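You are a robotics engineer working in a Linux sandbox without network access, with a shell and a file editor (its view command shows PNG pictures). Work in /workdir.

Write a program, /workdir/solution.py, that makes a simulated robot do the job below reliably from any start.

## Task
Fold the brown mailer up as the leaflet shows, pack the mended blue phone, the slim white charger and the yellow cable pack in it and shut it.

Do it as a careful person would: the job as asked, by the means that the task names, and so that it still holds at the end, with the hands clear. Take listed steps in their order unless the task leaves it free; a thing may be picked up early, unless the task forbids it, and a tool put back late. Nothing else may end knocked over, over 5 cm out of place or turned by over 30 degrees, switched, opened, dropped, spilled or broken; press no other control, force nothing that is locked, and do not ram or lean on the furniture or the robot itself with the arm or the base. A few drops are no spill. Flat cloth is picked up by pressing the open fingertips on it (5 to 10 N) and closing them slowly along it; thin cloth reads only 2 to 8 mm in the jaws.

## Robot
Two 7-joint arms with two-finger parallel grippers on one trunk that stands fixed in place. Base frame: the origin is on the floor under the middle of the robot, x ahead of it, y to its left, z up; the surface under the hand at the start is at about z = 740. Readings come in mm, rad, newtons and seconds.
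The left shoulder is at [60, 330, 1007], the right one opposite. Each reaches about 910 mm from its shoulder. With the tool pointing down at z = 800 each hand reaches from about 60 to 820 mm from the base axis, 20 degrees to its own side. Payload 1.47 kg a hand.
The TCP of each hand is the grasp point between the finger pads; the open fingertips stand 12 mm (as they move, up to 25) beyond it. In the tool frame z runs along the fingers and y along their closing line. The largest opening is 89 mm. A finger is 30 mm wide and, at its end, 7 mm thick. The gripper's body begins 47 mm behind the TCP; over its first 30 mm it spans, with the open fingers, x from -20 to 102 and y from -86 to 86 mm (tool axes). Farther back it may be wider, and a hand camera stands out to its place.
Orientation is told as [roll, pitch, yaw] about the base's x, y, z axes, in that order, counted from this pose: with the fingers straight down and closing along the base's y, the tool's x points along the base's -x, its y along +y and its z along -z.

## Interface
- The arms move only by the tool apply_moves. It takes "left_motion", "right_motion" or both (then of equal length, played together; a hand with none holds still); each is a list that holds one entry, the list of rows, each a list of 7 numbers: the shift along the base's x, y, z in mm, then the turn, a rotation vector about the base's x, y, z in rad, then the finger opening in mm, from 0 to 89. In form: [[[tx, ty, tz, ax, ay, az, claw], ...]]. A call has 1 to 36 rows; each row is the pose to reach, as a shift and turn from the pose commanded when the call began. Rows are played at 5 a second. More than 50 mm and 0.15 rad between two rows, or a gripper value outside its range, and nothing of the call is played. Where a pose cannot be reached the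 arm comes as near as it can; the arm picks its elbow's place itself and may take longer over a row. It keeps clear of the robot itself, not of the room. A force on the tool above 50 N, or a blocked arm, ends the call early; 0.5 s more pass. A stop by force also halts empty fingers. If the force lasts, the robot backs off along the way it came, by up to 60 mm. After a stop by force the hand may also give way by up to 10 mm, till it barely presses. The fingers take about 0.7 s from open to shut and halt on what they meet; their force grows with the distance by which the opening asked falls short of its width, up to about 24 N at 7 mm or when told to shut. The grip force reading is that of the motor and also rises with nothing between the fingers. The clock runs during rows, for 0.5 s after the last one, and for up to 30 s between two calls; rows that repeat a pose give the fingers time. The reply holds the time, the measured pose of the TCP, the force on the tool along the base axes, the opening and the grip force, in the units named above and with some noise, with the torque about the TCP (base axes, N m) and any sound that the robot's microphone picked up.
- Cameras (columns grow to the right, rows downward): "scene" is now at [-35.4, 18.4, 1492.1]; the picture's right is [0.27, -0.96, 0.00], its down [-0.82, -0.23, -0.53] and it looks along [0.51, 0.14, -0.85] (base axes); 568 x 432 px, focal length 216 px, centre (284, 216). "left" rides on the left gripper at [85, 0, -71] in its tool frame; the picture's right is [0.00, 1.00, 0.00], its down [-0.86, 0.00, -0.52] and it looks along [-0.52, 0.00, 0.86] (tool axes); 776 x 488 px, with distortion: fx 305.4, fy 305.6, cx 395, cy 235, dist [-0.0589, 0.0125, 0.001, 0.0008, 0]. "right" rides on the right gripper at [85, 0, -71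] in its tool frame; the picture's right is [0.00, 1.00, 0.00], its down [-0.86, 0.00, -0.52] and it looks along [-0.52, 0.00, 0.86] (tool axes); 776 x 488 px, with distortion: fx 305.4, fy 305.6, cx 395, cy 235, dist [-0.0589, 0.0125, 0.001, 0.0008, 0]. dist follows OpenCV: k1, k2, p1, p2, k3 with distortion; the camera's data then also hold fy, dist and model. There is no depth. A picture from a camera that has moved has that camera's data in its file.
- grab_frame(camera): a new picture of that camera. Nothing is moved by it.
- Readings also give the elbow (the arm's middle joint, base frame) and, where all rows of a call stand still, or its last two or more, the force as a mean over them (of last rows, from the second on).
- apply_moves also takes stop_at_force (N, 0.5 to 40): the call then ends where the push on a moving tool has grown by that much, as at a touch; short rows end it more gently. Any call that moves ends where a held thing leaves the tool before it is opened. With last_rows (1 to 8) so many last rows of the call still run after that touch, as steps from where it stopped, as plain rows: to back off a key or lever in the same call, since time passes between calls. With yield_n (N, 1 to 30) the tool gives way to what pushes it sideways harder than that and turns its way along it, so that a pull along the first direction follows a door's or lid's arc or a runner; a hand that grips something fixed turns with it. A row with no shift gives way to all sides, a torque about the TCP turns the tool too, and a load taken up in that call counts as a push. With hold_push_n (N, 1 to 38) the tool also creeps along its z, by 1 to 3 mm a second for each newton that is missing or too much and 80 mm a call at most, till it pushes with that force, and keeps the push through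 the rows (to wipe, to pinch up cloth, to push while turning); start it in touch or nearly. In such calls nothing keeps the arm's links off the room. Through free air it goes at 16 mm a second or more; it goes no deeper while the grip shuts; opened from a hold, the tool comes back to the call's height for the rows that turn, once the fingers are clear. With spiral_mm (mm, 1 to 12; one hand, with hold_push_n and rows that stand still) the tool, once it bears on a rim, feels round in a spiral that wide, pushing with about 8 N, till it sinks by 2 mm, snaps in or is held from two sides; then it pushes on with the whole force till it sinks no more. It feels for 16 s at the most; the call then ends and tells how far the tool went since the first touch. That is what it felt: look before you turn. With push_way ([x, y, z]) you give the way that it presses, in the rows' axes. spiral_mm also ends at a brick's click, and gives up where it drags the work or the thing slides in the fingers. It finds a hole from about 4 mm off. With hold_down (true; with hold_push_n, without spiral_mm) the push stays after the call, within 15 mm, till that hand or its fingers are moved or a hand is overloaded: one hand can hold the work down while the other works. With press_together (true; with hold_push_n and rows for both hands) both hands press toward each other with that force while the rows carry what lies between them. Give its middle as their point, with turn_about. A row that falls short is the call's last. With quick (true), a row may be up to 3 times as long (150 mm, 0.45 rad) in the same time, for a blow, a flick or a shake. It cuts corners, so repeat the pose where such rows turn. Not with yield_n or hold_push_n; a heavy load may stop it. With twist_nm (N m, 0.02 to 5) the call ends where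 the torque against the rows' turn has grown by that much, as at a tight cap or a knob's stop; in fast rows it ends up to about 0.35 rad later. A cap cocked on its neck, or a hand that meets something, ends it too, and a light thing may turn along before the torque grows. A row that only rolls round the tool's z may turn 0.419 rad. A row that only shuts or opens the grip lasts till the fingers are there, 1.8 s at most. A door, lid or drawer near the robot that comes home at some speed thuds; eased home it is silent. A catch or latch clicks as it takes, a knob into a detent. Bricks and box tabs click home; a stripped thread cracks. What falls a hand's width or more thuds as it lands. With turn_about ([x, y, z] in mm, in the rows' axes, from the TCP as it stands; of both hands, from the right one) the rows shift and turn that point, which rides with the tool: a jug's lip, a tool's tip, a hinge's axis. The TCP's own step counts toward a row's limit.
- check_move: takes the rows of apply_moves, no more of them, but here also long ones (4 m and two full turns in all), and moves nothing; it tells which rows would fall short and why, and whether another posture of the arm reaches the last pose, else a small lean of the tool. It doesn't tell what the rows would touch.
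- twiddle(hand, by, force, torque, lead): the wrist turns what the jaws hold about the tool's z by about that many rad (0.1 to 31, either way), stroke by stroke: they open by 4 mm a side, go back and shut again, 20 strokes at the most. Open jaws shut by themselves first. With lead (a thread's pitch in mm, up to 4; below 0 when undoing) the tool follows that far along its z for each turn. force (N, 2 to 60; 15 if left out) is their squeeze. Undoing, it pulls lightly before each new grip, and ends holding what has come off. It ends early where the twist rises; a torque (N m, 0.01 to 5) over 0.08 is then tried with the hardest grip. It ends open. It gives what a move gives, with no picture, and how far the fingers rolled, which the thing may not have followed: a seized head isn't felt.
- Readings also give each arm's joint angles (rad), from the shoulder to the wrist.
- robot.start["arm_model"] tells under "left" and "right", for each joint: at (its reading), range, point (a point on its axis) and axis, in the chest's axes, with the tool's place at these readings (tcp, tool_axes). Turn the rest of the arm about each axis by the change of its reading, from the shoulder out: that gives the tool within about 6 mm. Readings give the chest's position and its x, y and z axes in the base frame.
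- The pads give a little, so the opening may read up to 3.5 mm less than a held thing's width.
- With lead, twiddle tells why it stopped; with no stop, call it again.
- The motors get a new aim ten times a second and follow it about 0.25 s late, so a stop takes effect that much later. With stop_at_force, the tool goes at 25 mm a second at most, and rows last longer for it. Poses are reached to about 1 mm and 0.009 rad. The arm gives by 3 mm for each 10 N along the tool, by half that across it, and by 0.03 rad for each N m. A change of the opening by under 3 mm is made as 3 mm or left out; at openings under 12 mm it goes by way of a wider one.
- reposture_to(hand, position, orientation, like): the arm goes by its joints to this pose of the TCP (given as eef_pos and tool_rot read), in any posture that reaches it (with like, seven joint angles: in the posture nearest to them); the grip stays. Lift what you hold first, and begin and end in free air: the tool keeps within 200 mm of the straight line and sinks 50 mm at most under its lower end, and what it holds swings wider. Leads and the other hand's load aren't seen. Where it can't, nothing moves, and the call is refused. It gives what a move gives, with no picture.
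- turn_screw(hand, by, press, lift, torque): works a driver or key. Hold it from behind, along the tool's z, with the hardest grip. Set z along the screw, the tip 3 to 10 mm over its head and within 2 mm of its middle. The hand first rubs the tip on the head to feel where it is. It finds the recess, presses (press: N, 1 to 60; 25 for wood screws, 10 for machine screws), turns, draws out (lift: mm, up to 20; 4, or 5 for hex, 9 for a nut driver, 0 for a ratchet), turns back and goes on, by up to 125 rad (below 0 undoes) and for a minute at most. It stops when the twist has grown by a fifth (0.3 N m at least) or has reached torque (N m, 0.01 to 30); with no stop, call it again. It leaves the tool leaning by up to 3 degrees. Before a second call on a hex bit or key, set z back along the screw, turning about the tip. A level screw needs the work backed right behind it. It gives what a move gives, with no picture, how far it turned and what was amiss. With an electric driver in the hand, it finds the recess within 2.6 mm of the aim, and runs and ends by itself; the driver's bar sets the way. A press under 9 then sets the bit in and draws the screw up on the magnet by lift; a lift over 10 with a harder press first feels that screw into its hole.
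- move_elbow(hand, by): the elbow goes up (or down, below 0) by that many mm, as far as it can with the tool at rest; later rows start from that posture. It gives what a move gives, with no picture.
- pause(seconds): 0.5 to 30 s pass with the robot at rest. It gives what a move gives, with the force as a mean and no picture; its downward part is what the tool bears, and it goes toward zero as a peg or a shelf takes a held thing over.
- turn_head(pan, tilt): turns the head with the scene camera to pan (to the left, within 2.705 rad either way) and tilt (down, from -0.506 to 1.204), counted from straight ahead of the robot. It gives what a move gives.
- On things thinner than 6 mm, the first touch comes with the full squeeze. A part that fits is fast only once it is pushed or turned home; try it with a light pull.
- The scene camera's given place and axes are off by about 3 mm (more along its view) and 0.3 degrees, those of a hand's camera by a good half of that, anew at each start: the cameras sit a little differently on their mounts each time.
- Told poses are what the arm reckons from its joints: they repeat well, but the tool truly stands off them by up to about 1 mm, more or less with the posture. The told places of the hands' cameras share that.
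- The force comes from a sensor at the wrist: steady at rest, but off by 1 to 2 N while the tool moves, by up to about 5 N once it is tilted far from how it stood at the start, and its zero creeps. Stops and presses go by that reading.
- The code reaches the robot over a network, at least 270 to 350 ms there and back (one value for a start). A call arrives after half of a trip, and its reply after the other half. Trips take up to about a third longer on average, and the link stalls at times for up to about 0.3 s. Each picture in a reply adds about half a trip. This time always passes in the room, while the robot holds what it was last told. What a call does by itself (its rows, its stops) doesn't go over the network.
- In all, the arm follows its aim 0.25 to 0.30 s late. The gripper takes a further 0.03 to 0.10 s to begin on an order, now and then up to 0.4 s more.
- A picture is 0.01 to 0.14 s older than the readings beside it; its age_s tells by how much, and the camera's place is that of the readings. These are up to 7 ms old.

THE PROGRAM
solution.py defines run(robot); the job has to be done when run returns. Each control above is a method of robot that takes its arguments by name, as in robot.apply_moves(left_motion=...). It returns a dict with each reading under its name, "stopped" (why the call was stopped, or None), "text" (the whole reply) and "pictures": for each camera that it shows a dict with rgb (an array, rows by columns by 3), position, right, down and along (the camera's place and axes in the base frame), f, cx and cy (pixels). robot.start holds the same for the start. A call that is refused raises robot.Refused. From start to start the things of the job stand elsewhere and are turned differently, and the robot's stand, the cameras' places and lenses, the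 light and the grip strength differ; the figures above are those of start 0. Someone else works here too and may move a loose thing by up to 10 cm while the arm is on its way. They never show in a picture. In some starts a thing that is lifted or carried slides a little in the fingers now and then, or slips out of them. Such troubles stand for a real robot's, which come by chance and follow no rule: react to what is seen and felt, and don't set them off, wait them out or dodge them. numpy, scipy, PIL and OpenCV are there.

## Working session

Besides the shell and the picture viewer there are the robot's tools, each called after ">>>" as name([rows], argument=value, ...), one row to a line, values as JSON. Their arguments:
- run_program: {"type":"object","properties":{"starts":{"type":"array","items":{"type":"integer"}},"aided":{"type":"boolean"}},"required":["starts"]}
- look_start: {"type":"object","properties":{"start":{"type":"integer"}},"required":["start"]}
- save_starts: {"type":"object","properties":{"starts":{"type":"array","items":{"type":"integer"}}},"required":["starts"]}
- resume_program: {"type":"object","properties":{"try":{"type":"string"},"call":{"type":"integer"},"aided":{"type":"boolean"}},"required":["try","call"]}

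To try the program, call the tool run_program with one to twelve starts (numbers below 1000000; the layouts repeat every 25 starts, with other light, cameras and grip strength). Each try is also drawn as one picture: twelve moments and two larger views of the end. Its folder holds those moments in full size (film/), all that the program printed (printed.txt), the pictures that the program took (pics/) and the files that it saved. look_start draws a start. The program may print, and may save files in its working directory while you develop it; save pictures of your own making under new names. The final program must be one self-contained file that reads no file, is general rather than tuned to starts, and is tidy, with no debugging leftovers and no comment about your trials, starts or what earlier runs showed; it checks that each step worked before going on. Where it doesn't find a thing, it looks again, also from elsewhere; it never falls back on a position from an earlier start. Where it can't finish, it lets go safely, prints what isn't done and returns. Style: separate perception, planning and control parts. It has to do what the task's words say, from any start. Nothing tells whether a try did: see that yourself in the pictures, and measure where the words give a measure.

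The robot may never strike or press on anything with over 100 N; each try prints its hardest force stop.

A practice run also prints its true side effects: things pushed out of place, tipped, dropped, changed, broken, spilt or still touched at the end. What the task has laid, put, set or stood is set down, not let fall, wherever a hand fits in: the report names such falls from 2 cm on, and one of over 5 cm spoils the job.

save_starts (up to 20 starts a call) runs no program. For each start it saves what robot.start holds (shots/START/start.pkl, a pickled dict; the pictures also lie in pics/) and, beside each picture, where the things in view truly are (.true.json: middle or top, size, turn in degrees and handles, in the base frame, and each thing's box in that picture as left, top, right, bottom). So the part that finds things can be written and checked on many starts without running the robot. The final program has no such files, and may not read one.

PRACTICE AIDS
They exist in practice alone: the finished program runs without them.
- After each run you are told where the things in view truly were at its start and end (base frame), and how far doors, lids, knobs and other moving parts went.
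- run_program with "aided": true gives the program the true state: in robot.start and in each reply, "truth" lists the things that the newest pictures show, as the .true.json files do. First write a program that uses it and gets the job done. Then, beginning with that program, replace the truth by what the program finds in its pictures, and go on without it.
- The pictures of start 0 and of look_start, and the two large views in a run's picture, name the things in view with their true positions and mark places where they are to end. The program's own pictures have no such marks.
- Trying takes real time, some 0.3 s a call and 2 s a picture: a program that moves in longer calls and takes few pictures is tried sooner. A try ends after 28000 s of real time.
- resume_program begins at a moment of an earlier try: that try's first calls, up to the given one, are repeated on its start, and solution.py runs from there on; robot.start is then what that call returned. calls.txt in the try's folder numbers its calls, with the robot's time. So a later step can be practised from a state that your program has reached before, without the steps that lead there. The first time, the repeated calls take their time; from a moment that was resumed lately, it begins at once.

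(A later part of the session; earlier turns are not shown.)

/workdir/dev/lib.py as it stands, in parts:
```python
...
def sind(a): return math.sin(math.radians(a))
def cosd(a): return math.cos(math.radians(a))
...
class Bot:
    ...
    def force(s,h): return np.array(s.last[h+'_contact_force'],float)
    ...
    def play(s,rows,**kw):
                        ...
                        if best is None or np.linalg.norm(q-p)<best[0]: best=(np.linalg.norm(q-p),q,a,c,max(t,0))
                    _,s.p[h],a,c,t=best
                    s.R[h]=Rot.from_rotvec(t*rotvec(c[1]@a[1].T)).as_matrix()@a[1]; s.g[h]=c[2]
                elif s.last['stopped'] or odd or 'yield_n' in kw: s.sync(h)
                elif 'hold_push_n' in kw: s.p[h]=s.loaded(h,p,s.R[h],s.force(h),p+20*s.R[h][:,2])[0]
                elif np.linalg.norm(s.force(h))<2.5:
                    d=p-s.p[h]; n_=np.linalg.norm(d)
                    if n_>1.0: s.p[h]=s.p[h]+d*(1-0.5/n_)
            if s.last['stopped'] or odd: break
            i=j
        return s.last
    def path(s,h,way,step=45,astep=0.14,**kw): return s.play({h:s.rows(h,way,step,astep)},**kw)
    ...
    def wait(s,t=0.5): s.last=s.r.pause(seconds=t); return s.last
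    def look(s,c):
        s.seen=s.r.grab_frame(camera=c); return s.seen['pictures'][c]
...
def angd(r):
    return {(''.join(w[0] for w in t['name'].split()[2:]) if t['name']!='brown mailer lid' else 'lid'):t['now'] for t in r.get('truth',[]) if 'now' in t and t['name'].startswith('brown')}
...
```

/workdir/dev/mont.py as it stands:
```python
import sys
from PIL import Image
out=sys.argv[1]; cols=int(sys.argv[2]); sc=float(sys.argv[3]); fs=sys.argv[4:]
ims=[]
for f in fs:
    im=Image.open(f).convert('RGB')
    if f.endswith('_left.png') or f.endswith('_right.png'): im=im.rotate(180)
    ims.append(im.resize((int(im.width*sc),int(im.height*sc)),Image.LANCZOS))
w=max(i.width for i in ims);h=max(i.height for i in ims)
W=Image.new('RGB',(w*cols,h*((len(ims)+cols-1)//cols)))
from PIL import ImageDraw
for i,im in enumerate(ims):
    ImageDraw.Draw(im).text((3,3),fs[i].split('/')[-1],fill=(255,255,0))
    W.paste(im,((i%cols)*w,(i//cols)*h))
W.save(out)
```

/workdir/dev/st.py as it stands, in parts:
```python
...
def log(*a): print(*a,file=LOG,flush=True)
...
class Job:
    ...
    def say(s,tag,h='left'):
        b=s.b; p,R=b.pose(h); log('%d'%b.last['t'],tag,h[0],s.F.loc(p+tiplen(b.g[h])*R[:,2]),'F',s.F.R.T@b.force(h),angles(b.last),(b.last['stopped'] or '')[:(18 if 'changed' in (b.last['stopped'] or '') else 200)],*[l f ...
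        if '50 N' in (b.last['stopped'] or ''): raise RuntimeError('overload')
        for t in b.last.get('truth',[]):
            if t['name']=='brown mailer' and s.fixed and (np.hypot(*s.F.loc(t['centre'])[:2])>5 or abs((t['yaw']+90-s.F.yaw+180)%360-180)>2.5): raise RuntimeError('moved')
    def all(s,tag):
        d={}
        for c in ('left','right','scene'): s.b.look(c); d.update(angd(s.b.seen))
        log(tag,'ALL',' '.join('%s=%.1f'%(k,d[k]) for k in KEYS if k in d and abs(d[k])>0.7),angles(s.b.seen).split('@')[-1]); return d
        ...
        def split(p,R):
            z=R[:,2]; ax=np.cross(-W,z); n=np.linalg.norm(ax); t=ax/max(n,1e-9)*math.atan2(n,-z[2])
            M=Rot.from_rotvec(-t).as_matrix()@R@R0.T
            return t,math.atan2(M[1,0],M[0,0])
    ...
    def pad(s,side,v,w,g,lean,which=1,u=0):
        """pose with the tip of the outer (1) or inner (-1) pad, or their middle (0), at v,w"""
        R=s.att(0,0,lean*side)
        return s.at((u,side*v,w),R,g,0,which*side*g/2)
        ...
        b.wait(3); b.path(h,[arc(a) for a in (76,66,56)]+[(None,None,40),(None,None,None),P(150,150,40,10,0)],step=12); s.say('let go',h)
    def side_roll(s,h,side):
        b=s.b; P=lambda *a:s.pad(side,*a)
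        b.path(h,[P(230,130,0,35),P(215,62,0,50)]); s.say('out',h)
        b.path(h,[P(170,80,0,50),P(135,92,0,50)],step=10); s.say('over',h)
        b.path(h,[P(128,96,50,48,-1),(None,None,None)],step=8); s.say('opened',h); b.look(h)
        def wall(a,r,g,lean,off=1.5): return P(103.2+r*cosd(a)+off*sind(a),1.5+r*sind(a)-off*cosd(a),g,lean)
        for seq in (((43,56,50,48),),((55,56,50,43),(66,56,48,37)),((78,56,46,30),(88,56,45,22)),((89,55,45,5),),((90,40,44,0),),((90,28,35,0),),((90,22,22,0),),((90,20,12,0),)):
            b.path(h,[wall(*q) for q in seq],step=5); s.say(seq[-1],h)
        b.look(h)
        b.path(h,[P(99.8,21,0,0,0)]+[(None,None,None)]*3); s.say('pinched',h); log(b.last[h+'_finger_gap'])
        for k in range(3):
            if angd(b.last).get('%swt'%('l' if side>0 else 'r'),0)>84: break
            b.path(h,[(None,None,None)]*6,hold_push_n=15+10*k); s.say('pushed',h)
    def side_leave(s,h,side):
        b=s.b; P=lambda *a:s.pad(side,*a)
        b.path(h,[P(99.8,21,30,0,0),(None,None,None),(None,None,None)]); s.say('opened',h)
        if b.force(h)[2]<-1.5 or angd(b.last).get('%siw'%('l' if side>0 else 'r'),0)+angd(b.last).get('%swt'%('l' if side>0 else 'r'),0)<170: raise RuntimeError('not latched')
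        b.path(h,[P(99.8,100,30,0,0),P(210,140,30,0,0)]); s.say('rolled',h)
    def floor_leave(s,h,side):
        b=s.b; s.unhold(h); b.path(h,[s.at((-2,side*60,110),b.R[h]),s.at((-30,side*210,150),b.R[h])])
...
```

```bash
cd /workdir; ./lg 046_start0 1 220 | sed 's/[lr]lw=[0-9.-]* //g; s/[lr][fb]e=[0-9.]* //g' | grep -vE '^[0-9]* (ear|held|follow|table|pressed|edge) '
```

```text
335 free r [  -0.2 -206.9   64. ] F [ 0.2  0.5 -0.1] fw=88.1 bw=88.0 rwt=9.0 riw=7.3 lid=1.0 @484,292,741 y3 t0 
346 upright r [   0.  -173.2   36.4] F [-0.1 -1.7  1. ] fw=88.1 bw=87.9 row=5.0 rwt=44.7 riw=27.4 @484,292,741 y3 t0 
348 gripped r [   0.7 -171.2   37.5] F [2.1 2.5 0.3] fw=88.1 bw=87.9 row=6.9 rwt=51.2 riw=30.8 @484,292,741 y3 t0 
2.7
351 30 r [   0.6 -162.1   61.6] F [ 1.3 -0.2 -1.3] fw=88.1 bw=87.9 row=29.0 rwt=39.9 riw=21.0 @484,292,741 y3 t0 
353 60 r [   0.4 -135.3   86.9] F [-0.1 -3.3  2.5] fw=88.1 bw=87.9 row=60.1 rwt=22.9 riw=8.5 @484,292,741 y3 t0 
356 86 r [   0.5 -102.9   95.4] F [ 0.8 -1.9  2.7] fw=88.1 bw=87.9 row=87.5 rwt=10.1 riw=-3.6 @484,292,741 y3 t0 
364 let go r [  -0.3 -149.9  150.8] F [ 0.4  0.4 -0.1] fw=88.1 bw=87.8 rwt=24.9 riw=5.2 lid=0.9 @484,292,741 y3 t0 
366 out r [   0.8 -215.9   62.7] F [2.8 2.3 0.2] fw=88.1 bw=87.8 row=46.8 rwt=24.9 riw=5.2 lid=0.9 @484,292,741 y3 t0 
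368 over r [   0.5 -135.6   92.3] F [2.5 1.7 0.2] fw=88.1 bw=87.8 row=62.5 rwt=25.3 riw=5.8 @484,292,741 y3 t0 
370 opened r [   0.  -144.3   77.8] F [2.7 1.6 0.5] fw=88.1 bw=87.8 row=66.6 rwt=26.7 riw=6.6 @484,292,741 y3 t0 
373 (43, 56, 50, 48) r [   0.2 -128.5   57.9] F [2.2 0.8 1.2] fw=88.1 bw=87.8 row=81.1 rwt=27.8 riw=7.0 @484,292,741 y3 t0 
375 (66, 56, 48, 37) r [   0.6 -109.    67.3] F [ 2.2 -0.6  1.2] fw=88.1 bw=87.8 row=90.4 rwt=37.1 riw=10.3 @484,292,741 y3 t0 
377 (88, 56, 45, 22) r [  0.4 -85.9  67.1] F [ 1.4 -0.7  2.8] fw=88.0 bw=87.8 row=90.4 rwt=56.4 riw=18.3 @484,292,741 y3 t0 
379 (89, 55, 45, 5) r [  0.1 -83.4  60.7] F [ 0.7 -0.4  2.8] fw=88.0 bw=87.8 row=90.4 rwt=74.1 riw=18.9 @484,292,741 y3 t0 
381 (90, 40, 44, 0) r [  0.6 -82.9  44.9] F [-0.4 -1.5  4.5] fw=88.0 bw=87.8 row=90.4 rwt=99.4 riw=21.9 @484,292,741 y3 t0 
383 (90, 28, 35, 0) r [  1.1 -87.3  31.7] F [0.7 1.2 1.9] fw=88.0 bw=87.8 row=90.3 rwt=99.1 riw=44.9 @484,292,741 y3 t0 stopped in row 3 (right hand): the held thing left the t
384 (90, 22, 22, 0) r [  1.  -92.5  28.6] F [-0.1  0.4  7.6] fw=88.0 bw=87.8 row=90.3 rwt=99.3 riw=60.0 @484,292,741 y3 t0 
385 (90, 20, 12, 0) r [  0.8 -93.7  28. ] F [1.2 5.5 5.8] fw=88.0 bw=87.8 row=89.1 rwt=97.4 riw=64.2 @484,292,741 y3 t0 
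388 pinched r [  0.8 -93.8  28.5] F [2.6 6.5 7. ] fw=88.0 bw=87.8 row=89.1 rwt=96.1 riw=65.9 @484,292,741 y3 t0 
21.6
right side ALL fw=88.0 bw=87.8 row=89.1 rwt=95.7 riw=66.5 lid=0.9 484,292,741 y3 t0
399 carried r [  0.3 -94.   28.7] F [ 0.   3.6 10.6] fw=88.0 bw=87.7 row=89.0 rwt=82.4 riw=85.2 lid=0.9 @481,177,741 y-24 t0 
401 opened r [  0.6 -99.2  21. ] F [-0.4  0.2 -0.1] fw=88.0 bw=87.7 row=89.2 rwt=75.2 riw=96.2 lid=0.9 @481,178,741 y-24 t0 
403 rolled r [   0.3 -209.9  139.7] F [-0.3  0.5  0. ] fw=88.0 bw=87.7 row=89.2 rwt=75.2 riw=96.2 lid=0.9 @481,178,741 y-24 t0 
moved ALL fw=88.0 bw=87.7 row=89.2 rwt=75.2 riw=96.2 lid=0.9 481,178,741 y-24 t0
426 hold r [ -1.9 -41.9   4.5] F [-0.   0.3 31.4] fw=88.0 bw=87.7 row=86.9 rwt=67.2 riw=76.8 lid=0.9 @481,178,741 y-24 t0 
447 free l [  0.4 205.6  62.2] F [-0.5 -0.  -0.2] fw=88.0 bw=87.7 lwt=2.5 liw=14.2 row=86.9 rwt=67.6 riw=76.5 @481,178,741 y-24 t0 
459 upright l [ -0.1 173.7  36.2] F [-0.2  1.7  1.3] fw=88.0 bw=87.7 low=3.8 lwt=16.6 liw=59.0 row=86.9 rwt=67.7 riw=76.3 @481,178,741 y-24 t0 
461 gripped l [ -0.3 174.   36. ] F [0.3 1.9 1.2] fw=88.0 bw=87.7 low=4.6 lwt=16.7 liw=68.6 row=86.9 rwt=67.8 riw=76.3 @481,178,741 y-24 t0 
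3.2
463 30 l [ -0.5 165.6  62.3] F [0.6 5.7 1.4] fw=88.0 bw=87.7 low=27.1 lwt=12.9 liw=50.7 row=86.9 rwt=67.8 riw=76.3 @481,178,741 y-24 t0 
466 60 l [ -0.4 139.3  89.4] F [-1.5  6.9  8.8] fw=87.9 bw=87.7 low=57.6 lwt=6.8 liw=28.1 row=86.9 rwt=67.8 riw=76.2 @481,178,741 y-24 t0 
468 86 l [  0.  104.2  99.9] F [-3.2  2.1 10.2] fw=87.9 bw=87.7 low=87.1 lwt=1.4 liw=5.7 row=86.9 rwt=67.9 riw=76.2 @481,178,741 y-24 t0 
476 let go l [  0.2 150.4 150.6] F [-0.4  0.2  0.5] fw=87.9 bw=87.7 lwt=5.7 liw=24.2 row=86.9 rwt=68.0 riw=76.0 lid=0.8 @481,178,741 y-24 t0 
478 out l [  0.2 215.9  62.8] F [-1.3 -0.   0.1] fw=87.9 bw=87.7 low=46.5 lwt=5.7 liw=24.2 row=86.9 rwt=68.1 riw=76.0 lid=0.8 @481,178,741 y-24 t0 
482 over l [  0.5 134.7  91.8] F [-1.4  0.5  0.8] fw=87.9 bw=87.7 low=64.3 lwt=6.0 liw=26.1 row=86.9 rwt=68.1 riw=75.9 @481,178,741 y-24 t0 
484 opened l [ -0.  144.5  77. ] F [-1.7  0.3  0.3] fw=87.9 bw=87.7 low=68.3 lwt=6.2 liw=26.5 row=86.9 rwt=68.2 riw=75.9 @481,178,741 y-24 t0 
486 (43, 56, 50, 48) l [ -0.1 128.1  56.4] F [-1.3  0.7  1.7] fw=87.9 bw=87.7 low=83.8 lwt=6.9 liw=28.8 row=86.9 rwt=68.2 riw=75.9 @481,178,741 y-24 t0 
489 (66, 56, 48, 37) l [  0.6 108.8  66.9] F [-0.3  2.2  2.9] fw=87.9 low=90.4 lwt=13.1 liw=40.8 row=86.9 rwt=68.3 riw=75.8 @481,178,741 y-24 t0 
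491 (88, 56, 45, 22) l [ 0.5 85.9 66.9] F [-0.2  1.9  2.4] fw=87.9 low=90.4 lwt=14.9 liw=49.6 row=86.9 rwt=68.3 riw=75.8 @481,178,741 y-24 t0 
492 (89, 55, 45, 5) l [ 0.3 84.2 59.3] F [-1.4  2.1  3.5] fw=87.9 bw=87.6 low=90.4 lwt=18.9 liw=63.5 row=86.9 rwt=68.4 riw=75.7 @481,178,741 y-24 t0 
494 (90, 40, 44, 0) l [ 1.1 84.9 45.2] F [-0.2  4.1  8. ] fw=87.9 bw=87.6 low=90.4 lwt=18.7 liw=83.0 row=86.9 rwt=68.4 riw=75.7 @481,178,741 y-24 t0 
496 (90, 28, 35, 0) l [ 1.8 90.1 34.5] F [ 0.1  4.5 10.2] fw=87.9 bw=87.6 low=90.0 lwt=12.3 liw=103.9 row=86.9 rwt=68.5 riw=75.6 @481,177,741 y-24 t0 
497 (90, 22, 22, 0) l [ 2.1 94.4 28.2] F [0.2 1.3 9.1] fw=87.9 bw=87.6 low=87.4 lwt=11.6 liw=115.7 row=86.9 rwt=68.5 riw=75.6 @481,177,741 y-24 t0 
498 (90, 20, 12, 0) l [ 2.  97.1 25.1] F [ 1.7 -1.4  7.9] fw=87.9 bw=87.6 low=85.2 lwt=11.4 liw=119.7 row=86.9 rwt=68.5 riw=75.6 @481,177,741 y-24 t0 
501 pinched l [ 2.  97.2 24. ] F [ 2.  -2.7  7.1] fw=87.9 bw=87.6 low=85.2 lwt=11.2 liw=119.7 row=86.9 rwt=68.5 riw=75.6 @481,177,741 y-24 t0 
40.5
503 pushed l [ 2.1 97.5 22.8] F [-3.7 -3.3 15.1] fw=87.9 bw=87.6 low=85.2 lwt=11.5 liw=119.7 row=86.9 rwt=68.5 riw=75.6 @481,178,741 y-24 t0 
505 pushed l [ 2.4 97.5 22.4] F [-6.9 -5.2 23.5] fw=87.9 bw=87.6 low=85.4 lwt=12.3 liw=119.7 row=86.9 rwt=68.5 riw=75.6 @481,178,741 y-24 t0 
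506 pushed l [ 3.4 96.5 21.8] F [-0.3 -1.5  3.3] fw=87.9 bw=87.6 low=86.0 lwt=9.8 liw=122.9 row=86.9 rwt=68.5 riw=75.5 @481,178,741 y-24 t0 stopped in row 3 (left hand): the held thing left the
508 opened l [ 2.2 96.7 21.8] F [ 3.8 -5.2  3. ] fw=87.9 bw=87.6 low=85.9 lwt=9.8 liw=122.8 row=86.9 rwt=68.6 riw=75.5 @481,178,741 y-24 t0 
```

View /workdir/runs/046_start0/film.png

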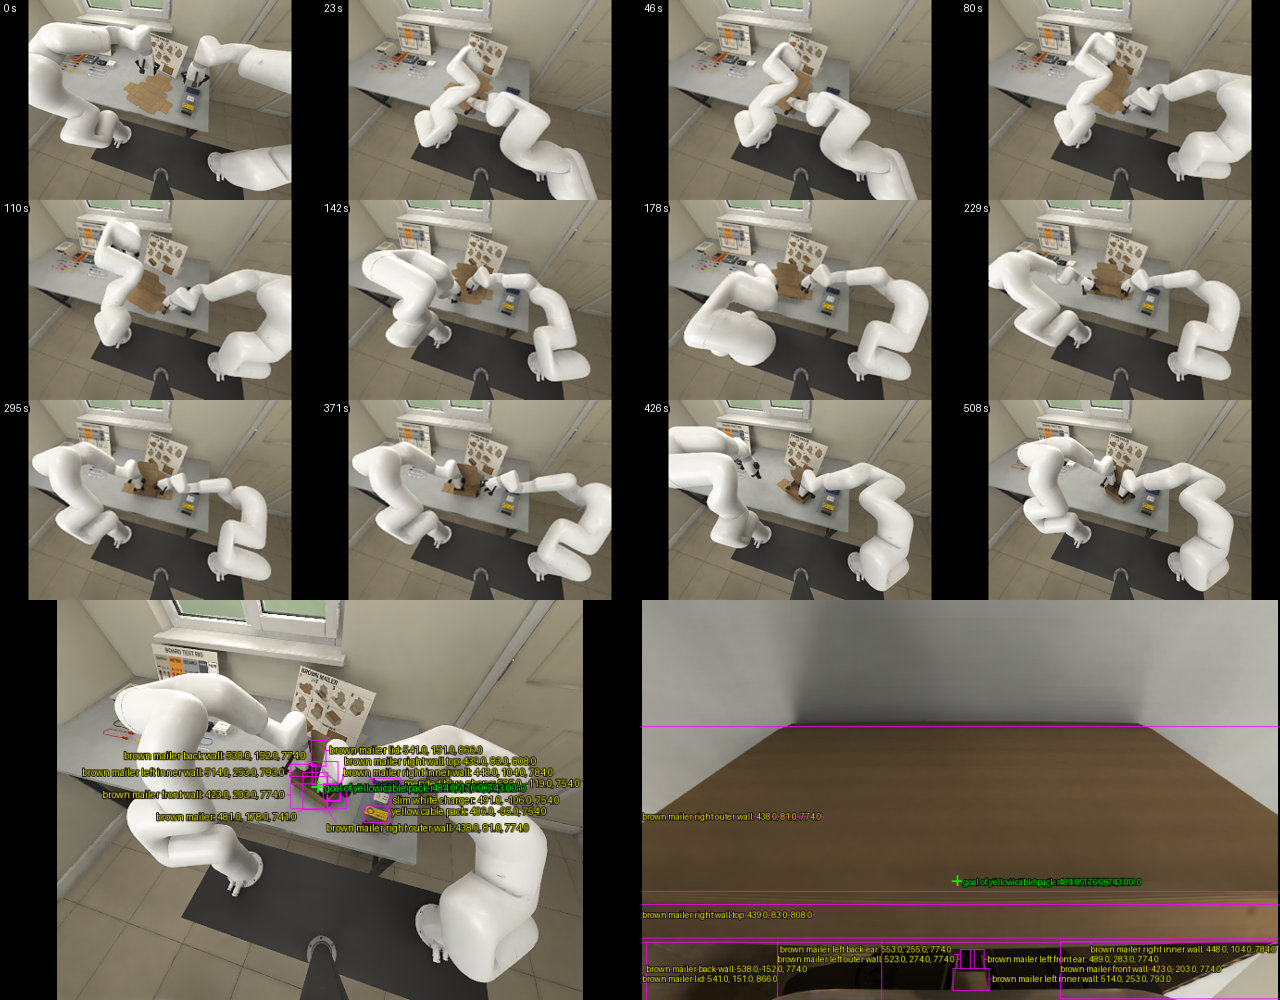

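```bash
cd /workdir; ./lg 046_start0 1 220 | sed 's/[lr]lw=[0-9.-]* //g; s/[lr][fb]e=[0-9.]* //g; s/[fb]w=[0-9.]* //g' | grep -E '^[0-9]* (follow|table|pressed|edge|free|upright) '; ./lg 046_start0 1 400 | grep 'held thing' | cut -c180-
```

```text
321 table r [  -0.5 -222.8    2.3] F [-0.5  0.1  1.3] rwt=0.9 lid=1.0 @483,291,741 y3 t0 stopped in row 5 (
322 pressed r [  -0.3 -222.6    2.2] F [-0.8 -0.2  4.9] rwt=0.9 lid=1.0 @483,291,741 y3 t0 
326 edge r [   0.5 -211.6    1.5] F [-2.1 -6.9  4.5] rwt=0.9 lid=1.0 @484,291,741 y3 t0 
329 follow 18 r [   0.4 -209.4   19.1] F [-0.9 -7.1  0.8] row=1.9 rwt=6.5 riw=6.4 lid=1.0 @484,291,741 y3 t0 
331 follow 36 r [   0.3 -200.    39.8] F [-0.3 -5.9  1.9] rwt=19.5 riw=15.1 @484,292,741 y3 t0 
334 follow 54 r [   0.4 -183.2   56.6] F [-1.  -4.5  3.5] rwt=30.0 riw=26.4 @484,292,741 y3 t0 
335 free r [  -0.2 -206.9   64. ] F [ 0.2  0.5 -0.1] rwt=9.0 riw=7.3 lid=1.0 @484,292,741 y3 t0 
340 edge r [   0.7 -208.6    7.5] F [-0.8 -4.4  1.2] rwt=8.2 riw=7.3 lid=1.0 @484,292,741 y3 t0 
342 follow 36 r [   0.5 -199.6   28.7] F [-0.2 -2.6  0.7] rwt=19.3 riw=16.2 lid=0.9 @484,292,741 y3 t0 
344 follow 56 r [   0.9 -183.3   45.4] F [ 0.5 -3.   1.4] rwt=30.0 riw=25.4 @484,292,741 y3 t0 
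346 upright r [   0.  -173.2   36.4] F [-0.1 -1.7  1. ] row=5.0 rwt=44.7 riw=27.4 @484,292,741 y3 t0 
432 table l [  0.5 221.8   3. ] F [-0.4 -0.1  0. ] row=86.9 rwt=67.4 riw=76.6 lid=0.8 @481,178,741 y-24 t0 stopped in row 6 (
433 pressed l [  0.8 222.1   2.5] F [-1.2 -0.3  4. ] row=86.9 rwt=67.4 riw=76.6 lid=0.8 @481,178,741 y-24 t0 
438 edge l [  0.5 211.6   2.1] F [0.4 6.7 2. ] row=86.9 rwt=67.4 riw=76.6 @481,178,741 y-24 t0 
440 follow 18 l [  0.6 208.6  22.3] F [1.1 6.4 1. ] lwt=8.4 liw=8.3 row=86.9 rwt=67.5 riw=76.6 @481,178,741 y-24 t0 
443 follow 36 l [  0.5 199.1  40.9] F [0.6 5.7 1.6] lwt=16.3 liw=19.6 row=86.9 rwt=67.5 riw=76.5 @481,178,741 y-24 t0 
445 follow 54 l [  0.4 183.4  56.3] F [-0.4  4.9  3.7] lwt=17.1 liw=38.8 row=86.9 rwt=67.5 riw=76.5 @481,178,741 y-24 t0 
447 free l [  0.4 205.6  62.2] F [-0.5 -0.  -0.2] lwt=2.5 liw=14.2 row=86.9 rwt=67.6 riw=76.5 @481,178,741 y-24 t0 
452 edge l [ -0.1 208.6   9. ] F [-0.   3.7  0.9] lwt=3.1 liw=14.3 row=86.9 rwt=67.6 riw=76.4 @481,178,741 y-24 t0 
454 follow 36 l [ -0.  199.1  29. ] F [-0.9  4.2  1.8] lwt=9.9 liw=27.3 row=86.9 rwt=67.7 riw=76.4 @481,178,741 y-24 t0 
457 follow 56 l [  0.  182.4  45.8] F [-1.1  3.   1.3] lwt=16.9 liw=40.5 row=86.9 rwt=67.7 riw=76.3 @481,178,741 y-24 t0 
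459 upright l [ -0.1 173.7  36.2] F [-0.2  1.7  1.3] low=3.8 lwt=16.6 liw=59.0 row=86.9 rwt=67.7 riw=76.3 @481,178,741 y-24 t0 
3 (right hand): the held thing left the tool; the commanded pose is now the measured one
ow 3 (left hand): the held thing left the tool; the commanded pose is now the measured one
```

```bash
cd /workdir; sed -n '118,190p' runs/046_start0/calls.txt | tr '\n' ';' | sed 's/ s apply_moves//g'; cat runs/046_start0/printed.txt | head
```

```text
118 344.9;119 346.9;120 348.8;121 351.0;122 353.7;123 356.2;124 360.0 s pause;125 364.1;126 366.2;127 368.9;128 370.6;129 370.9 s grab_frame;130 373.2;131 375.8;132 377.8;133 379.3;134 381.4;135 383.2;136 384.6;137 385.9;138 386.2 s grab_frame;139 388.1;140 388.4 s grab_frame;141 388.9 s grab_frame;142 389.4 s grab_frame;143 392.4;144 395.5;145 399.4;146 401.9;147 403.9;148 404.3 s grab_frame;149 404.8 s grab_frame;150 405.3 s grab_frame;151 405.8 s grab_frame;152 411.6;153 417.0;154 419.6;155 421.9;156 424.5;157 426.0;158 426.3 s grab_frame;159 429.4;160 430.9;161 432.8;162 433.9;163 435.6;164 438.0;165 440.5;166 443.0;167 445.5;168 447.1;169 450.1;170 452.6;171 454.9;172 457.1;173 459.2;174 461.1;175 463.3;176 466.0;177 468.4;178 472.3 s pause;179 476.1;180 478.9;181 482.4;182 484.0;183 484.4 s grab_frame;184 486.6;185 489.2;186 491.2;187 492.8;188 494.9;189 496.4;190 497.6;Traceback (most recent call last):
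  File "<frozen runpy>", line 203, in _run_module_as_main
  File "<frozen runpy>", line 88, in _run_code
  File "solution.py", line 363, in run
    s.floor_hold('right',-1); s.locate(); s.side_pry('left',1); s.side_roll('left',1); s.side_leave('left',1); s.floor_leave('right',-1); s.all('left side')
                                                                                       ~~~~~~~~~~~~^^^^^^^^^^
  File "solution.py", line 349, in side_leave
    if b.force(h)[2]<-1.5 or angd(b.last).get('%siw'%('l' if side>0 else 'r'),0)+angd(b.last).get('%swt'%('l' if side>0 else 'r'),0)<170: raise RuntimeError('not latched')
```

```bash
cd /workdir; python3 - <<'E'
s=open('dev/st.py').read()
a=s.index("    def side_roll("); e=s.index("    def floor_leave(")
s=s[:a]+'''    def side_roll(s,h,side):
        b=s.b; P=lambda *a:s.pad(side,*a)
        b.path(h,[P(225,130,18,35),P(200,60,18,50,-1)]); s.say('out',h)
        b.path(h,[P(103.2+75*cosd(a),1.5+75*sind(a),18,50,-1) for a in (42,55,68,80,90,96)],step=8); s.say('over',h)
        for q in ((106,60,22,30),(106,60,28,15),(105.5,55,36,5),(104.7,40,36,0),(104.7,25,33,0),(104.7,14,33,0),(104.7,18,26,0),(104.7,22,20,0),(104.7,26,13,0)):
            b.path(h,[P(*q)],step=5); s.say(q,h)
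        b.path(h,[P(99.8,29,0,0,0)]+[(None,None,None)]*3); s.say('pinched',h); log(b.last[h+'_finger_gap'])
        b.look(h)
        for k in range(2):
            b.path(h,[(None,None,None)]*6,hold_push_n=12+12*k); s.say('pushed',h)
    def side_leave(s,h,side):
        b=s.b; P=lambda *a:s.pad(side,*a)
        b.path(h,[P(99.8,21,30,0,0),(None,None,None),(None,None,None)]); s.say('opened',h); b.look(h)
        if b.force(h)[2]<-1.5 or angd(b.last).get('%siw'%('l' if side>0 else 'r'),0)+angd(b.last).get('%swt'%('l' if side>0 else 'r'),0)<170: raise RuntimeError('not latched')
        b.path(h,[P(99.8,100,30,0,0),P(210,140,30,0,0)]); s.say('rolled',h)
'''+s[e:]
open('dev/st.py','w').write(s)
s=open('dev/lib.py').read()
s=s.replace("""            if s.last['stopped'] or odd: break
            i=j""","""            if s.last['stopped'] and 'held thing left' in s.last['stopped']:
                i+=int(s.last['stopped'].split()[3])-1; continue
            if s.last['stopped'] or odd: break
            i=j""")
open('dev/lib.py','w').write(s)
E
cat > dev/x.py <<'E'
def run(robot):
    s=Job(robot); b=s.b; b.g={'left':40,'right':0}
    s.side_roll('left',1); s.side_leave('left',1); s.all('left side')
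E
./mk
cat > lf <<'E'
#!/bin/bash
./lg $1 ${2:-1} ${3:-260} | sed 's/[lr]lw=[0-9.-]* //g; s/[lr][fb]e=[0-9.]* //g; s/ lid=[01].[0-9]//' | grep -vE '^[0-9]* (ear|held|follow|table|pressed|edge) '
E
chmod +x lf
```

```text
(no output)
```

>>> resume_program(try="046_start0", call=179, aided=true)

```text
start 0: the program crashed; ended at 505 s after 18 calls; force stops 0; side effects: mailer is still touched; mailer right inner is still touched; mailer left side is still touched; mailer left inner is still touched; picture: runs/047_start0/film.png
truly, at the start (base frame, mm): brown mailer middle [423.0, 274.0, 741.0], turned -108.0 degrees; mended blue phone middle [585.0, -119.0, 754.0], turned 172.0 degrees; brown mailer inside top [427.0, 273.0, 743.0], turned -108.0 degrees; slim white charger middle [491.0, -106.0, 754.0], turned 172.0 degrees; yellow cable pack middle [406.0, -95.0, 754.0], turned 82.0 degrees; small job board middle [486.0, -106.0, 759.0], turned 82.0 degrees; brown mailer back wall middle [513.0, 246.0, 741.0], turned to -0.0 degrees (shut 90.0, open 0.0); brown mailer lid middle [601.0, 218.0, 741.0], turned to -0.0 degrees (shut 90.0, open 0.0); brown mailer right back ear middle [474.0, 125.0, 741.0], turned to 0.0 degrees (shut 90.0, open 0.0); brown mailer left back ear middle [550.0, 368.0, 741.0], turned to 0.0 degrees (shut 90.0, open 0.0); brown mailer right outer wall middle [383.0, 144.0, 741.0], turned to 0.0 degrees (shut 90.0, open 0.0); brown mailer left outer wall middle [464.0, 404.0, 741.0], turned to 0.0 degrees (shut 90.0, open 0.0); brown mailer front wall middle [334.0, 302.0, 741.0], turned to 0.0 degrees (shut 90.0, open 0.0); brown mailer right inner wall middle [361.0, 77.0, 741.0], turned to 0.0 degrees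 (shut 90.0, open 0.0); brown mailer right lid wing middle [567.0, 107.0, 741.0], turned to 0.0 degrees (shut 90.0, open 0.0); brown mailer left lid wing middle [637.0, 329.0, 741.0], turned to 0.0 degrees (shut 90.0, open 0.0)
truly, at the end (base frame, mm): brown mailer middle [480.0, 178.0, 741.0], turned -114.0 degrees; mended blue phone middle [585.0, -119.0, 754.0], turned 172.0 degrees; brown mailer inside top [484.0, 176.0, 743.0], turned -114.0 degrees; slim white charger middle [491.0, -106.0, 754.0], turned 172.0 degrees; yellow cable pack middle [406.0, -95.0, 754.0], turned 82.0 degrees; brown mailer left outer wall middle [524.0, 276.0, 774.0], turned to 82.7 degrees (shut 90.0, open 0.0); brown mailer left inner wall middle [514.0, 253.0, 797.0], turned to 112.4 degrees (shut 90.0, open 0.0); brown mailer left wall top middle [525.0, 279.0, 810.0], turned to 14.0 degrees (shut 90.0, open 0.0); brown mailer left back ear middle [553.0, 255.0, 774.0], turned to 88.8 degrees (shut 90.0, open 0.0); brown mailer right inner wall middle [448.0, 104.0, 784.0], turned to 75.6 degrees (shut 90.0, open 0.0); brown mailer left front ear middle [489.0, 284.0, 774.0], turned to 88.8 degrees (shut 90.0, open 0.0); brown mailer right outer wall middle [438.0, 81.0, 774.0], turned to 86.9 degrees (shut 90.0, open 0.0); brown mailer right wall top middle [439.0, 83.0, 808.0], turned to 68.5 degrees (shut 90.0, open 0.0); brown mailer front wall middle [423.0, 203.0, 774.0], turned to 87.9 degrees (shut 90.0, open 0.0); brown mailer back wall middle [538.0, 152.0, 774.0], turned to 87.6 degrees (shut 90.0, open 0.0); brown mailer left lid wing middle [587.0, 258.0, 867.0], turned to 0.8 degrees (shut 90.0, open 0.0)
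truly, parts that move: brown mailer back wall turns from 90 (shut) to 0 (open) degrees: -0 at the start, -0 to 88 on the way, 87.6 at the end; brown mailer lid turns from 90 (shut) to 0 (open) degrees: -0 at the start, -0 to 1 on the way, 0.8 at the end; brown mailer right back ear turns from 90 (shut) to 0 (open) degrees: 0 at the start, 0 to 90 on the way, 89.2 at the end; brown mailer left back ear turns from 90 (shut) to 0 (open) degrees: 0 at the start, 0 to 90.1 on the way, 88.8 at the end; brown mailer right outer wall turns from 90 (shut) to 0 (open) degrees: 0 at the start, 0 to 90.4 on the way, 86.9 at the end; brown mailer left outer wall turns from 90 (shut) to 0 (open) degrees: 0 at the start, 0 to 90.4 on the way, 82.7 at the end; brown mailer front wall turns from 90 (shut) to 0 (open) degrees: 0 at the start, 0 to 88.1 on the way, 87.9 at the end; brown mailer right inner wall turns from 90 (shut) to 0 (open) degrees: 0 at the start, -3.8 to 96.2 on the way, 75.6 at the end
Traceback (most recent call last):
  File "solution.py", line 360, in run
    s.side_roll('left',1); s.side_leave('left',1); s.all('left side')
                           ~~~~~~~~~~~~^^^^^^^^^^
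  File "solution.py", line 348, in side_leave
    if b.force(h)[2]<-1.5 or angd(b.last).get('%siw'%('l' if side>0 else 'r'),0)+angd(b.last).get('%swt'%('l' if side>0 else 'r'),0)<170: raise RuntimeError('not latched')
                                                                                                                                          ^^^^^^^^^^^^^^^^^^^^^^^^^^^^^^^^^
RuntimeError: not latched
```

```bash
cd /workdir; ./lf 047 | sed 's/[fb]w=[0-9.]* //g; s/r[oiw][wt]=[0-9.]* //g'
```

```text
478 out l [ -0.5 205.4  52. ] F [-1.4 -0.3  0.1] low=46.5 lwt=5.7 liw=24.2 @481,178,741 y-24 t0 
483 over l [ -0.1 104.7  70.2] F [-1.6  3.9  3.1] low=90.4 lwt=11.8 liw=30.9 @481,178,741 y-24 t0 
485 (106, 60, 22, 30) l [ 0.3 98.2 69.9] F [-5.4  1.4 12. ] low=90.4 lwt=22.7 liw=49.1 @481,178,741 y-24 t0 
486 (106, 60, 28, 15) l [ 0.8 93.4 67. ] F [-1.4  0.4  6.5] low=89.4 lwt=18.3 liw=47.3 @481,178,741 y-24 t0 
488 (105.5, 55, 36, 5) l [ 0.8 89.4 58.2] F [1.3 1.8 3.8] low=90.4 lwt=24.4 liw=58.2 @481,178,741 y-24 t0 
490 (104.7, 40, 36, 0) l [ 1.7 89.2 45.3] F [-1.5  2.1  9.6] low=90.4 lwt=24.4 liw=79.1 @481,178,741 y-24 t0 
491 (104.7, 25, 33, 0) l [ 2.9 92.  31.4] F [0.9 3.9 9.3] low=90.0 lwt=18.5 liw=103.6 @481,177,741 y-24 t0 
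493 (104.7, 14, 33, 0) l [ 2.9 92.8 22. ] F [-1.8  4.5 13.6] low=89.8 lwt=18.2 liw=116.8 @481,177,741 y-24 t0 
494 (104.7, 18, 26, 0) l [ 2.7 93.6 21.5] F [1.3 1.5 5.9] low=88.9 lwt=18.2 liw=117.8 @481,177,741 y-24 t0 
495 (104.7, 22, 20, 0) l [ 1.7 94.8 22.3] F [4.7 0.7 0.2] low=87.7 lwt=15.3 liw=118.7 @480,178,741 y-24 t0 
497 (104.7, 26, 13, 0) l [ 0.7 97.5 25.8] F [ 1.9 -1.6  0.4] low=85.4 lwt=13.8 liw=118.5 @480,178,741 y-24 t0 
498 pinched l [ 0.3 98.3 29. ] F [ 1.2 -2.   0.2] low=85.3 lwt=12.7 liw=119.0 @480,178,741 y-24 t0 
37.2
501 pushed l [  1.  101.5  26.9] F [-4.8 -0.3 12.6] low=82.8 lwt=11.8 liw=114.2 @480,178,741 y-24 t0 
503 pushed l [  1.4 101.8  26.7] F [-8.6 -0.6 23. ] low=82.6 lwt=13.9 liw=112.3 @480,178,741 y-24 t0 
504 opened l [  1.2 101.5  26.3] F [-2.3 -0.  11.6] low=82.7 lwt=14.0 liw=112.4 @480,178,741 y-24 t0 
```

```bash
cd /workdir; ls runs/047_start0/pics | tail -8; ls runs/047_start0/film; python3 dev/mont.py /tmp/m.png 2 1 $(ls runs/047_start0/pics/*left.png | tail -2)
```

```text
224_scene.json
224_scene.png
237_left.json
237_left.png
242_left.json
242_left.png
00_311s.png
01_329s.png
02_347s.png
03_366s.png
04_386s.png
05_412s.png
06_412s.png
07_434s.png
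08_457s.png
09_476s.png
10_503s.png
11_505s.png
```

View /tmp/m.png

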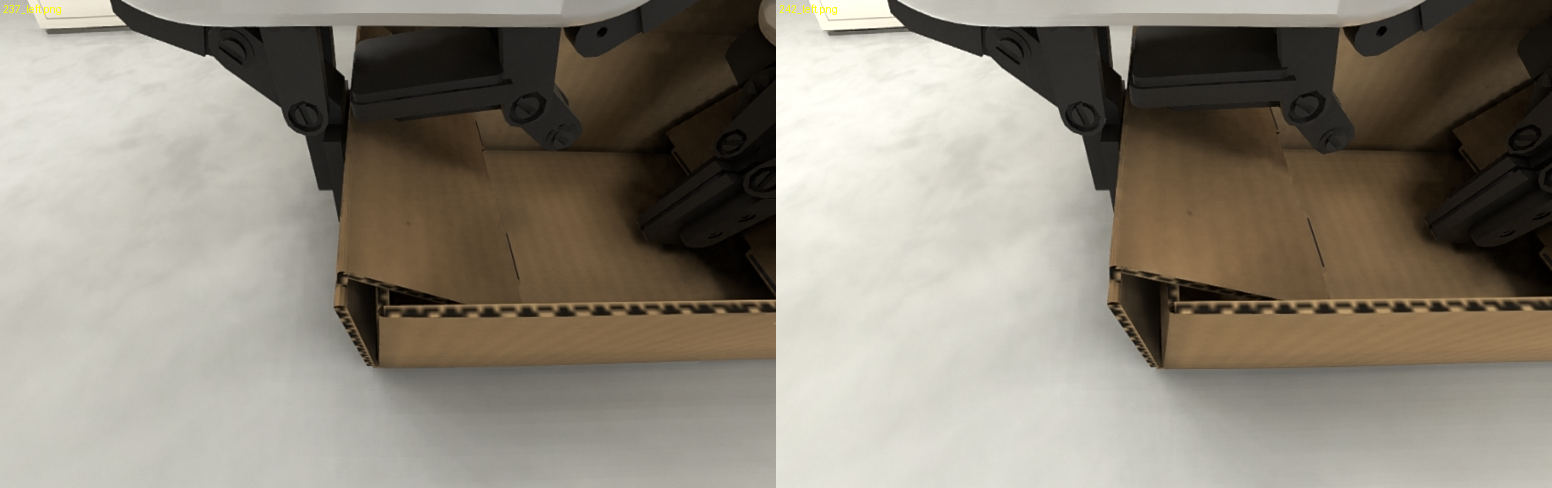

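```bash
cd /workdir; python3 - <<'E'
s=open('dev/st.py').read()
a=s.index("        P=lambda *a:s.pad(side,*a)\n        b.path(h,[P(200,44"); e=s.index("    def side_leave(")
s=s[:a]+'''        P=lambda *a:s.pad(side,*a)
        b.path(h,[P(203,43,g,18),P(196,35,40,32),P(193.3,31.2,24,32)],step=5); s.say('upright',h)
        b.path(h,[P(192,32,0,32,0)]+[(None,None,None)]*2,step=4); s.say('gripped',h); log(b.last[h+'_finger_gap'])
        ext=31.0
        def arc(a):
            d=max(58,a+4)
            return P(103.2+65*cosd(a)+6.9*cosd((a+d)/2)+ext*cosd(d),1.5+65*sind(a)+6.9*sind((a+d)/2)+ext*sind(d),0,90-d,0)
        for seq in ((10,20,30),(40,50,60),(70,80,86)):
            b.path(h,[arc(a) for a in seq],step=6); s.say(seq[-1],h)
            if seq[-1]>50: ext+=np.clip((-b.force(h)@b.R[h][:,2]-2)*0.4,-3,3)
        b.wait(3); b.path(h,[arc(a) for a in (76,66,56,50)]+[(None,None,40),(None,None,None),P(200,130,40,32,0)],step=12); s.say('let go',h)
    def side_top(s,h,side):
        b=s.b; P=lambda v,w,lean=30:s.pad(side,v,w,0,lean,0)
        b.path(h,[P(230,130),P(200,60)]); s.say('out',h)
        b.path(h,[P(109+80*cosd(a),1.5+80*sind(a)) for a in (42,55,68,80,90)],step=8); s.say('over',h)
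        for q in ((90,81),(72,76,25),(64,62,18),(64,46,12),(66,32,8)):
            b.path(h,[P(*q)],step=4); s.say(q,h)
        b.wait(2); b.path(h,[P(62,60,12),P(62,95,20),P(110,140,30),P(210,140,35)],step=15); s.say('top',h)
    def side_roll(s,h,side):
        b=s.b; P=lambda *a:s.pad(side,*a)
        def wall(a,r,g,lean,off=1.5): return P(103.2+r*cosd(a)+off*sind(a),1.5+r*sind(a)-off*cosd(a),g,lean)
        b.path(h,[P(210,90,45,45),wall(35,56,45,50)],step=15); s.say('out',h)
        for seq in (((45,56,45,48),(55,56,45,43),(66,56,45,37)),((78,56,45,30),(88,56,45,22)),((89,55,45,5),),((90,40,42,0),),((90,25,36,0),),((90,13,33,0),),((90,17,26,0),),((90,21,20,0),),((90,25,13,0),)):
            b.path(h,[wall(*q) for q in seq],step=5); s.say(seq[-1],h)
        b.path(h,[P(99.8,29,0,0,0)]+[(None,None,None)]*3); s.say('pinched',h); log(b.last[h+'_finger_gap'])
        b.look(h)
        for k in range(2):
            b.path(h,[(None,None,None)]*6,hold_push_n=12+12*k); s.say('pushed',h)
'''+s[e:]
open('dev/st.py','w').write(s)
E
cat > dev/x.py <<'E'
def run(robot):
    s=Job(robot); b=s.b; b.g={'left':40,'right':0}
    s.side_top('left',1); s.side_roll('left',1); s.side_leave('left',1); s.all('left side')
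E
./mk
```

```text
(no output)
```

>>> resume_program(try="046_start0", call=179, aided=true)

```text
start 0: the program crashed; ended at 528 s after 27 calls; force stops 0; side effects: mailer is still touched; mailer right inner is still touched; mailer left inner is still touched; picture: runs/048_start0/film.png
truly, at the start (base frame, mm): brown mailer middle [423.0, 274.0, 741.0], turned -108.0 degrees; mended blue phone middle [585.0, -119.0, 754.0], turned 172.0 degrees; brown mailer inside top [427.0, 273.0, 743.0], turned -108.0 degrees; slim white charger middle [491.0, -106.0, 754.0], turned 172.0 degrees; yellow cable pack middle [406.0, -95.0, 754.0], turned 82.0 degrees; small job board middle [486.0, -106.0, 759.0], turned 82.0 degrees; brown mailer back wall middle [513.0, 246.0, 741.0], turned to -0.0 degrees (shut 90.0, open 0.0); brown mailer lid middle [601.0, 218.0, 741.0], turned to -0.0 degrees (shut 90.0, open 0.0); brown mailer right back ear middle [474.0, 125.0, 741.0], turned to 0.0 degrees (shut 90.0, open 0.0); brown mailer left back ear middle [550.0, 368.0, 741.0], turned to 0.0 degrees (shut 90.0, open 0.0); brown mailer right outer wall middle [383.0, 144.0, 741.0], turned to 0.0 degrees (shut 90.0, open 0.0); brown mailer left outer wall middle [464.0, 404.0, 741.0], turned to 0.0 degrees (shut 90.0, open 0.0); brown mailer front wall middle [334.0, 302.0, 741.0], turned to 0.0 degrees (shut 90.0, open 0.0); brown mailer right inner wall middle [361.0, 77.0, 741.0], turned to 0.0 degrees (shut 90.0, open 0.0); brown mailer right lid wing middle [567.0, 107.0, 741.0], turned to 0.0 degrees (shut 90.0, open 0.0); brown mailer left lid wing middle [637.0, 329.0, 741.0], turned to 0.0 degrees (shut 90.0, open 0.0)
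truly, at the end (base frame, mm): brown mailer middle [481.0, 178.0, 741.0], turned -114.0 degrees; mended blue phone middle [585.0, -119.0, 754.0], turned 172.0 degrees; brown mailer inside top [485.0, 176.0, 743.0], turned -114.0 degrees; slim white charger middle [491.0, -106.0, 754.0], turned 172.0 degrees; yellow cable pack middle [406.0, -95.0, 754.0], turned 82.0 degrees; brown mailer left inner wall middle [518.0, 260.0, 780.0], turned to 118.2 degrees (shut 90.0, open 0.0); brown mailer left outer wall middle [524.0, 272.0, 774.0], turned to 89.7 degrees (shut 90.0, open 0.0); brown mailer left wall top middle [523.0, 270.0, 809.0], turned to 47.4 degrees (shut 90.0, open 0.0); brown mailer left front ear middle [490.0, 283.0, 774.0], turned to 89.5 degrees (shut 90.0, open 0.0); brown mailer right inner wall middle [448.0, 104.0, 784.0], turned to 75.3 degrees (shut 90.0, open 0.0); brown mailer right outer wall middle [438.0, 82.0, 774.0], turned to 87.0 degrees (shut 90.0, open 0.0); brown mailer right wall top middle [439.0, 83.0, 808.0], turned to 68.8 degrees (shut 90.0, open 0.0); brown mailer front wall middle [424.0, 203.0, 774.0], turned to 88.1 degrees (shut 90.0, open 0.0); brown mailer back wall middle [539.0, 152.0, 774.0], turned to 87.8 degrees (shut 90.0, open 0.0); brown mailer left lid wing middle [588.0, 257.0, 867.0], turned to 0.8 degrees (shut 90.0, open 0.0); brown mailer lid middle [541.0, 151.0, 866.0], turned to 0.8 degrees (shut 90.0, open 0.0)
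truly, parts that move: brown mailer back wall turns from 90 (shut) to 0 (open) degrees: -0 at the start, -0 to 87.8 on the way, 87.8 at the end; brown mailer lid turns from 90 (shut) to 0 (open) degrees: -0 at the start, -0 to 0.8 on the way, 0.8 at the end; brown mailer right back ear turns from 90 (shut) to 0 (open) degrees: 0 at the start, 0 to 0 on the way, 0 at the end; brown mailer left back ear turns from 90 (shut) to 0 (open) degrees: 0 at the start, 0 to 90.1 on the way, 89.5 at the end; brown mailer right outer wall turns from 90 (shut) to 0 (open) degrees: 0 at the start, 0 to 87 on the way, 87 at the end; brown mailer left outer wall turns from 90 (shut) to 0 (open) degrees: 0 at the start, 0 to 90.4 on the way, 89.7 at the end; brown mailer front wall turns from 90 (shut) to 0 (open) degrees: 0 at the start, 0 to 88.1 on the way, 88.1 at the end; brown mailer right inner wall turns from 90 (shut) to 0 (open) degrees: 0 at the start, 0 to 76 on the way, 75.3 at the end
Traceback (most recent call last):
  File "solution.py", line 367, in run
    s.side_top('left',1); s.side_roll('left',1); s.side_leave('left',1); s.all('left side')
                                                 ~~~~~~~~~~~~^^^^^^^^^^
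  File "solution.py", line 355, in side_leave
    if b.force(h)[2]<-1.5 or angd(b.last).get('%siw'%('l' if side>0 else 'r'),0)+angd(b.last).get('%swt'%('l' if side>0 else 'r'),0)<170: raise RuntimeError('not latched')
                                                                                                                                          ^^^^^^^^^^^^^^^^^^^^^^^^^^^^^^^^^
RuntimeError: not latched
```

```bash
cd /workdir; ./lf 048 | sed 's/[fb]w=[0-9.]* //g; s/r[oiw][wt]=[0-9.]* //g'
```

```text
478 out l [ -0.5 200.4  59.3] F [-0.8 -0.1  0.3] low=46.5 lwt=5.7 liw=24.2 @481,178,741 y-24 t0 
482 over l [ -0.1 109.8  80.9] F [-1.   0.7  1. ] low=84.2 lwt=6.4 liw=26.1 @481,178,741 y-24 t0 
484 (90, 81) l [-0.1 91.1 81.5] F [-0.9  3.1  1.9] low=90.4 lwt=13.5 liw=42.3 @481,178,741 y-24 t0 
486 (72, 76, 25) l [ 0.4 72.1 77.6] F [-0.2  1.8  3.2] low=90.4 lwt=24.2 liw=62.0 @481,178,741 y-24 t0 
488 (64, 62, 18) l [ 0.1 63.1 62.8] F [-0.8  0.3  2.9] low=90.4 lwt=29.2 liw=82.3 @481,178,741 y-24 t0 
489 (64, 46, 12) l [ 0.1 62.7 46.5] F [ 0.3 -1.6  2.8] low=85.0 lwt=26.4 liw=107.4 @481,178,741 y-24 t0 
491 (66, 32, 8) l [-0.4 65.4 32.2] F [ 0.6 -1.8  2. ] low=89.2 lwt=23.9 liw=127.3 @481,178,741 y-24 t0 
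498 top l [  0.  209.3 139.4] F [-1.  -0.3  0.7] lwt=12.6 liw=72.4 @481,178,741 y-24 t0 
501 out l [  0.  135.6  49. ] F [-1.   0.5  1. ] low=52.8 lwt=16.6 liw=95.9 @481,178,741 y-24 t0 
504 (66, 56, 45, 37) l [ -0.6 109.6  65.1] F [-1.5  0.2  0.4] low=66.0 lwt=14.4 liw=85.2 @481,178,741 y-24 t0 
506 (88, 56, 45, 22) l [-0.3 85.4 65.7] F [-0.8  0.6  0.2] low=87.2 lwt=13.5 liw=79.3 @481,178,741 y-24 t0 
507 (89, 55, 45, 5) l [-0.1 83.1 58.2] F [-1.   0.5  1.3] low=88.5 lwt=16.3 liw=93.3 @481,178,741 y-24 t0 
509 (90, 40, 42, 0) l [-0.2 83.6 41.5] F [-0.5  0.6  1.6] low=89.9 lwt=19.2 liw=111.7 @481,178,741 y-24 t0 
511 (90, 25, 36, 0) l [ 0.2 86.6 26.5] F [ 0.3 -0.3  1.7] low=89.1 lwt=21.7 liw=124.8 @481,178,741 y-24 t0 
513 (90, 13, 33, 0) l [-0.6 87.6 13.8] F [-0.7 -1.3  0.4] low=89.7 lwt=22.1 liw=131.4 @481,178,741 y-24 t0 
515 (90, 17, 26, 0) l [ 0.1 91.  18.6] F [ 1.  -1.5 -0.6] low=90.4 lwt=25.5 liw=133.9 @481,178,741 y-24 t0 
517 (90, 21, 20, 0) l [-0.8 93.2 19.2] F [ 2.2 -2.5 -4.6] low=90.4 lwt=31.9 liw=131.9 @480,178,741 y-24 t0 
518 (90, 25, 13, 0) l [-2.1 96.6 22.6] F [ 0.5 -3.4 -5.9] low=90.4 lwt=44.6 liw=126.8 @480,178,741 y-24 t0 
521 pinched l [-1.5 99.1 25.9] F [-2.2 -1.6 -8.2] low=90.4 lwt=57.5 liw=121.9 @480,178,743 y-24 t1 
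9.2
523 pushed l [-0.1 99.8 23.5] F [-9.6 -2.8 10.2] low=90.4 lwt=59.7 liw=119.9 @481,178,741 y-24 t0 
525 pushed l [ 1.9 99.6 20.3] F [-11.5  -4.9  21.2] low=90.4 lwt=60.6 liw=119.0 @481,178,741 y-24 t0 
527 opened l [-3.1 98.4 17.2] F [ 0.  -1.  -0.2] low=89.7 lwt=47.4 liw=118.3 @481,178,741 y-24 t0 
```

```bash
cd /workdir; python3 - <<'E'
s=open('dev/st.py').read()
s=s.replace("""        for q in ((90,81),(72,76,25),(64,62,18),(64,46,12),(66,32,8)):
            b.path(h,[P(*q)],step=4); s.say(q,h)
        b.wait(2); b.path(h,[P(62,60,12),P(62,95,20),P(110,140,30),P(210,140,35)],step=15); s.say('top',h)
""","""        for q in ((97,81,12),(95,77,0),(94,70,0),(92,64,0)):
            b.path(h,[P(*q)],step=3); s.say(q,h)
        b.path(h,[(None,None,None)]*10,hold_push_n=30); s.say('flat',h)
        b.path(h,[P(95,78,0)+(4,),P(97,95,10),P(110,140,30),P(210,140,35)],step=15); s.say('top',h)
""")
open('dev/st.py','w').write(s)
E
./mk
```

```text
(no output)
```

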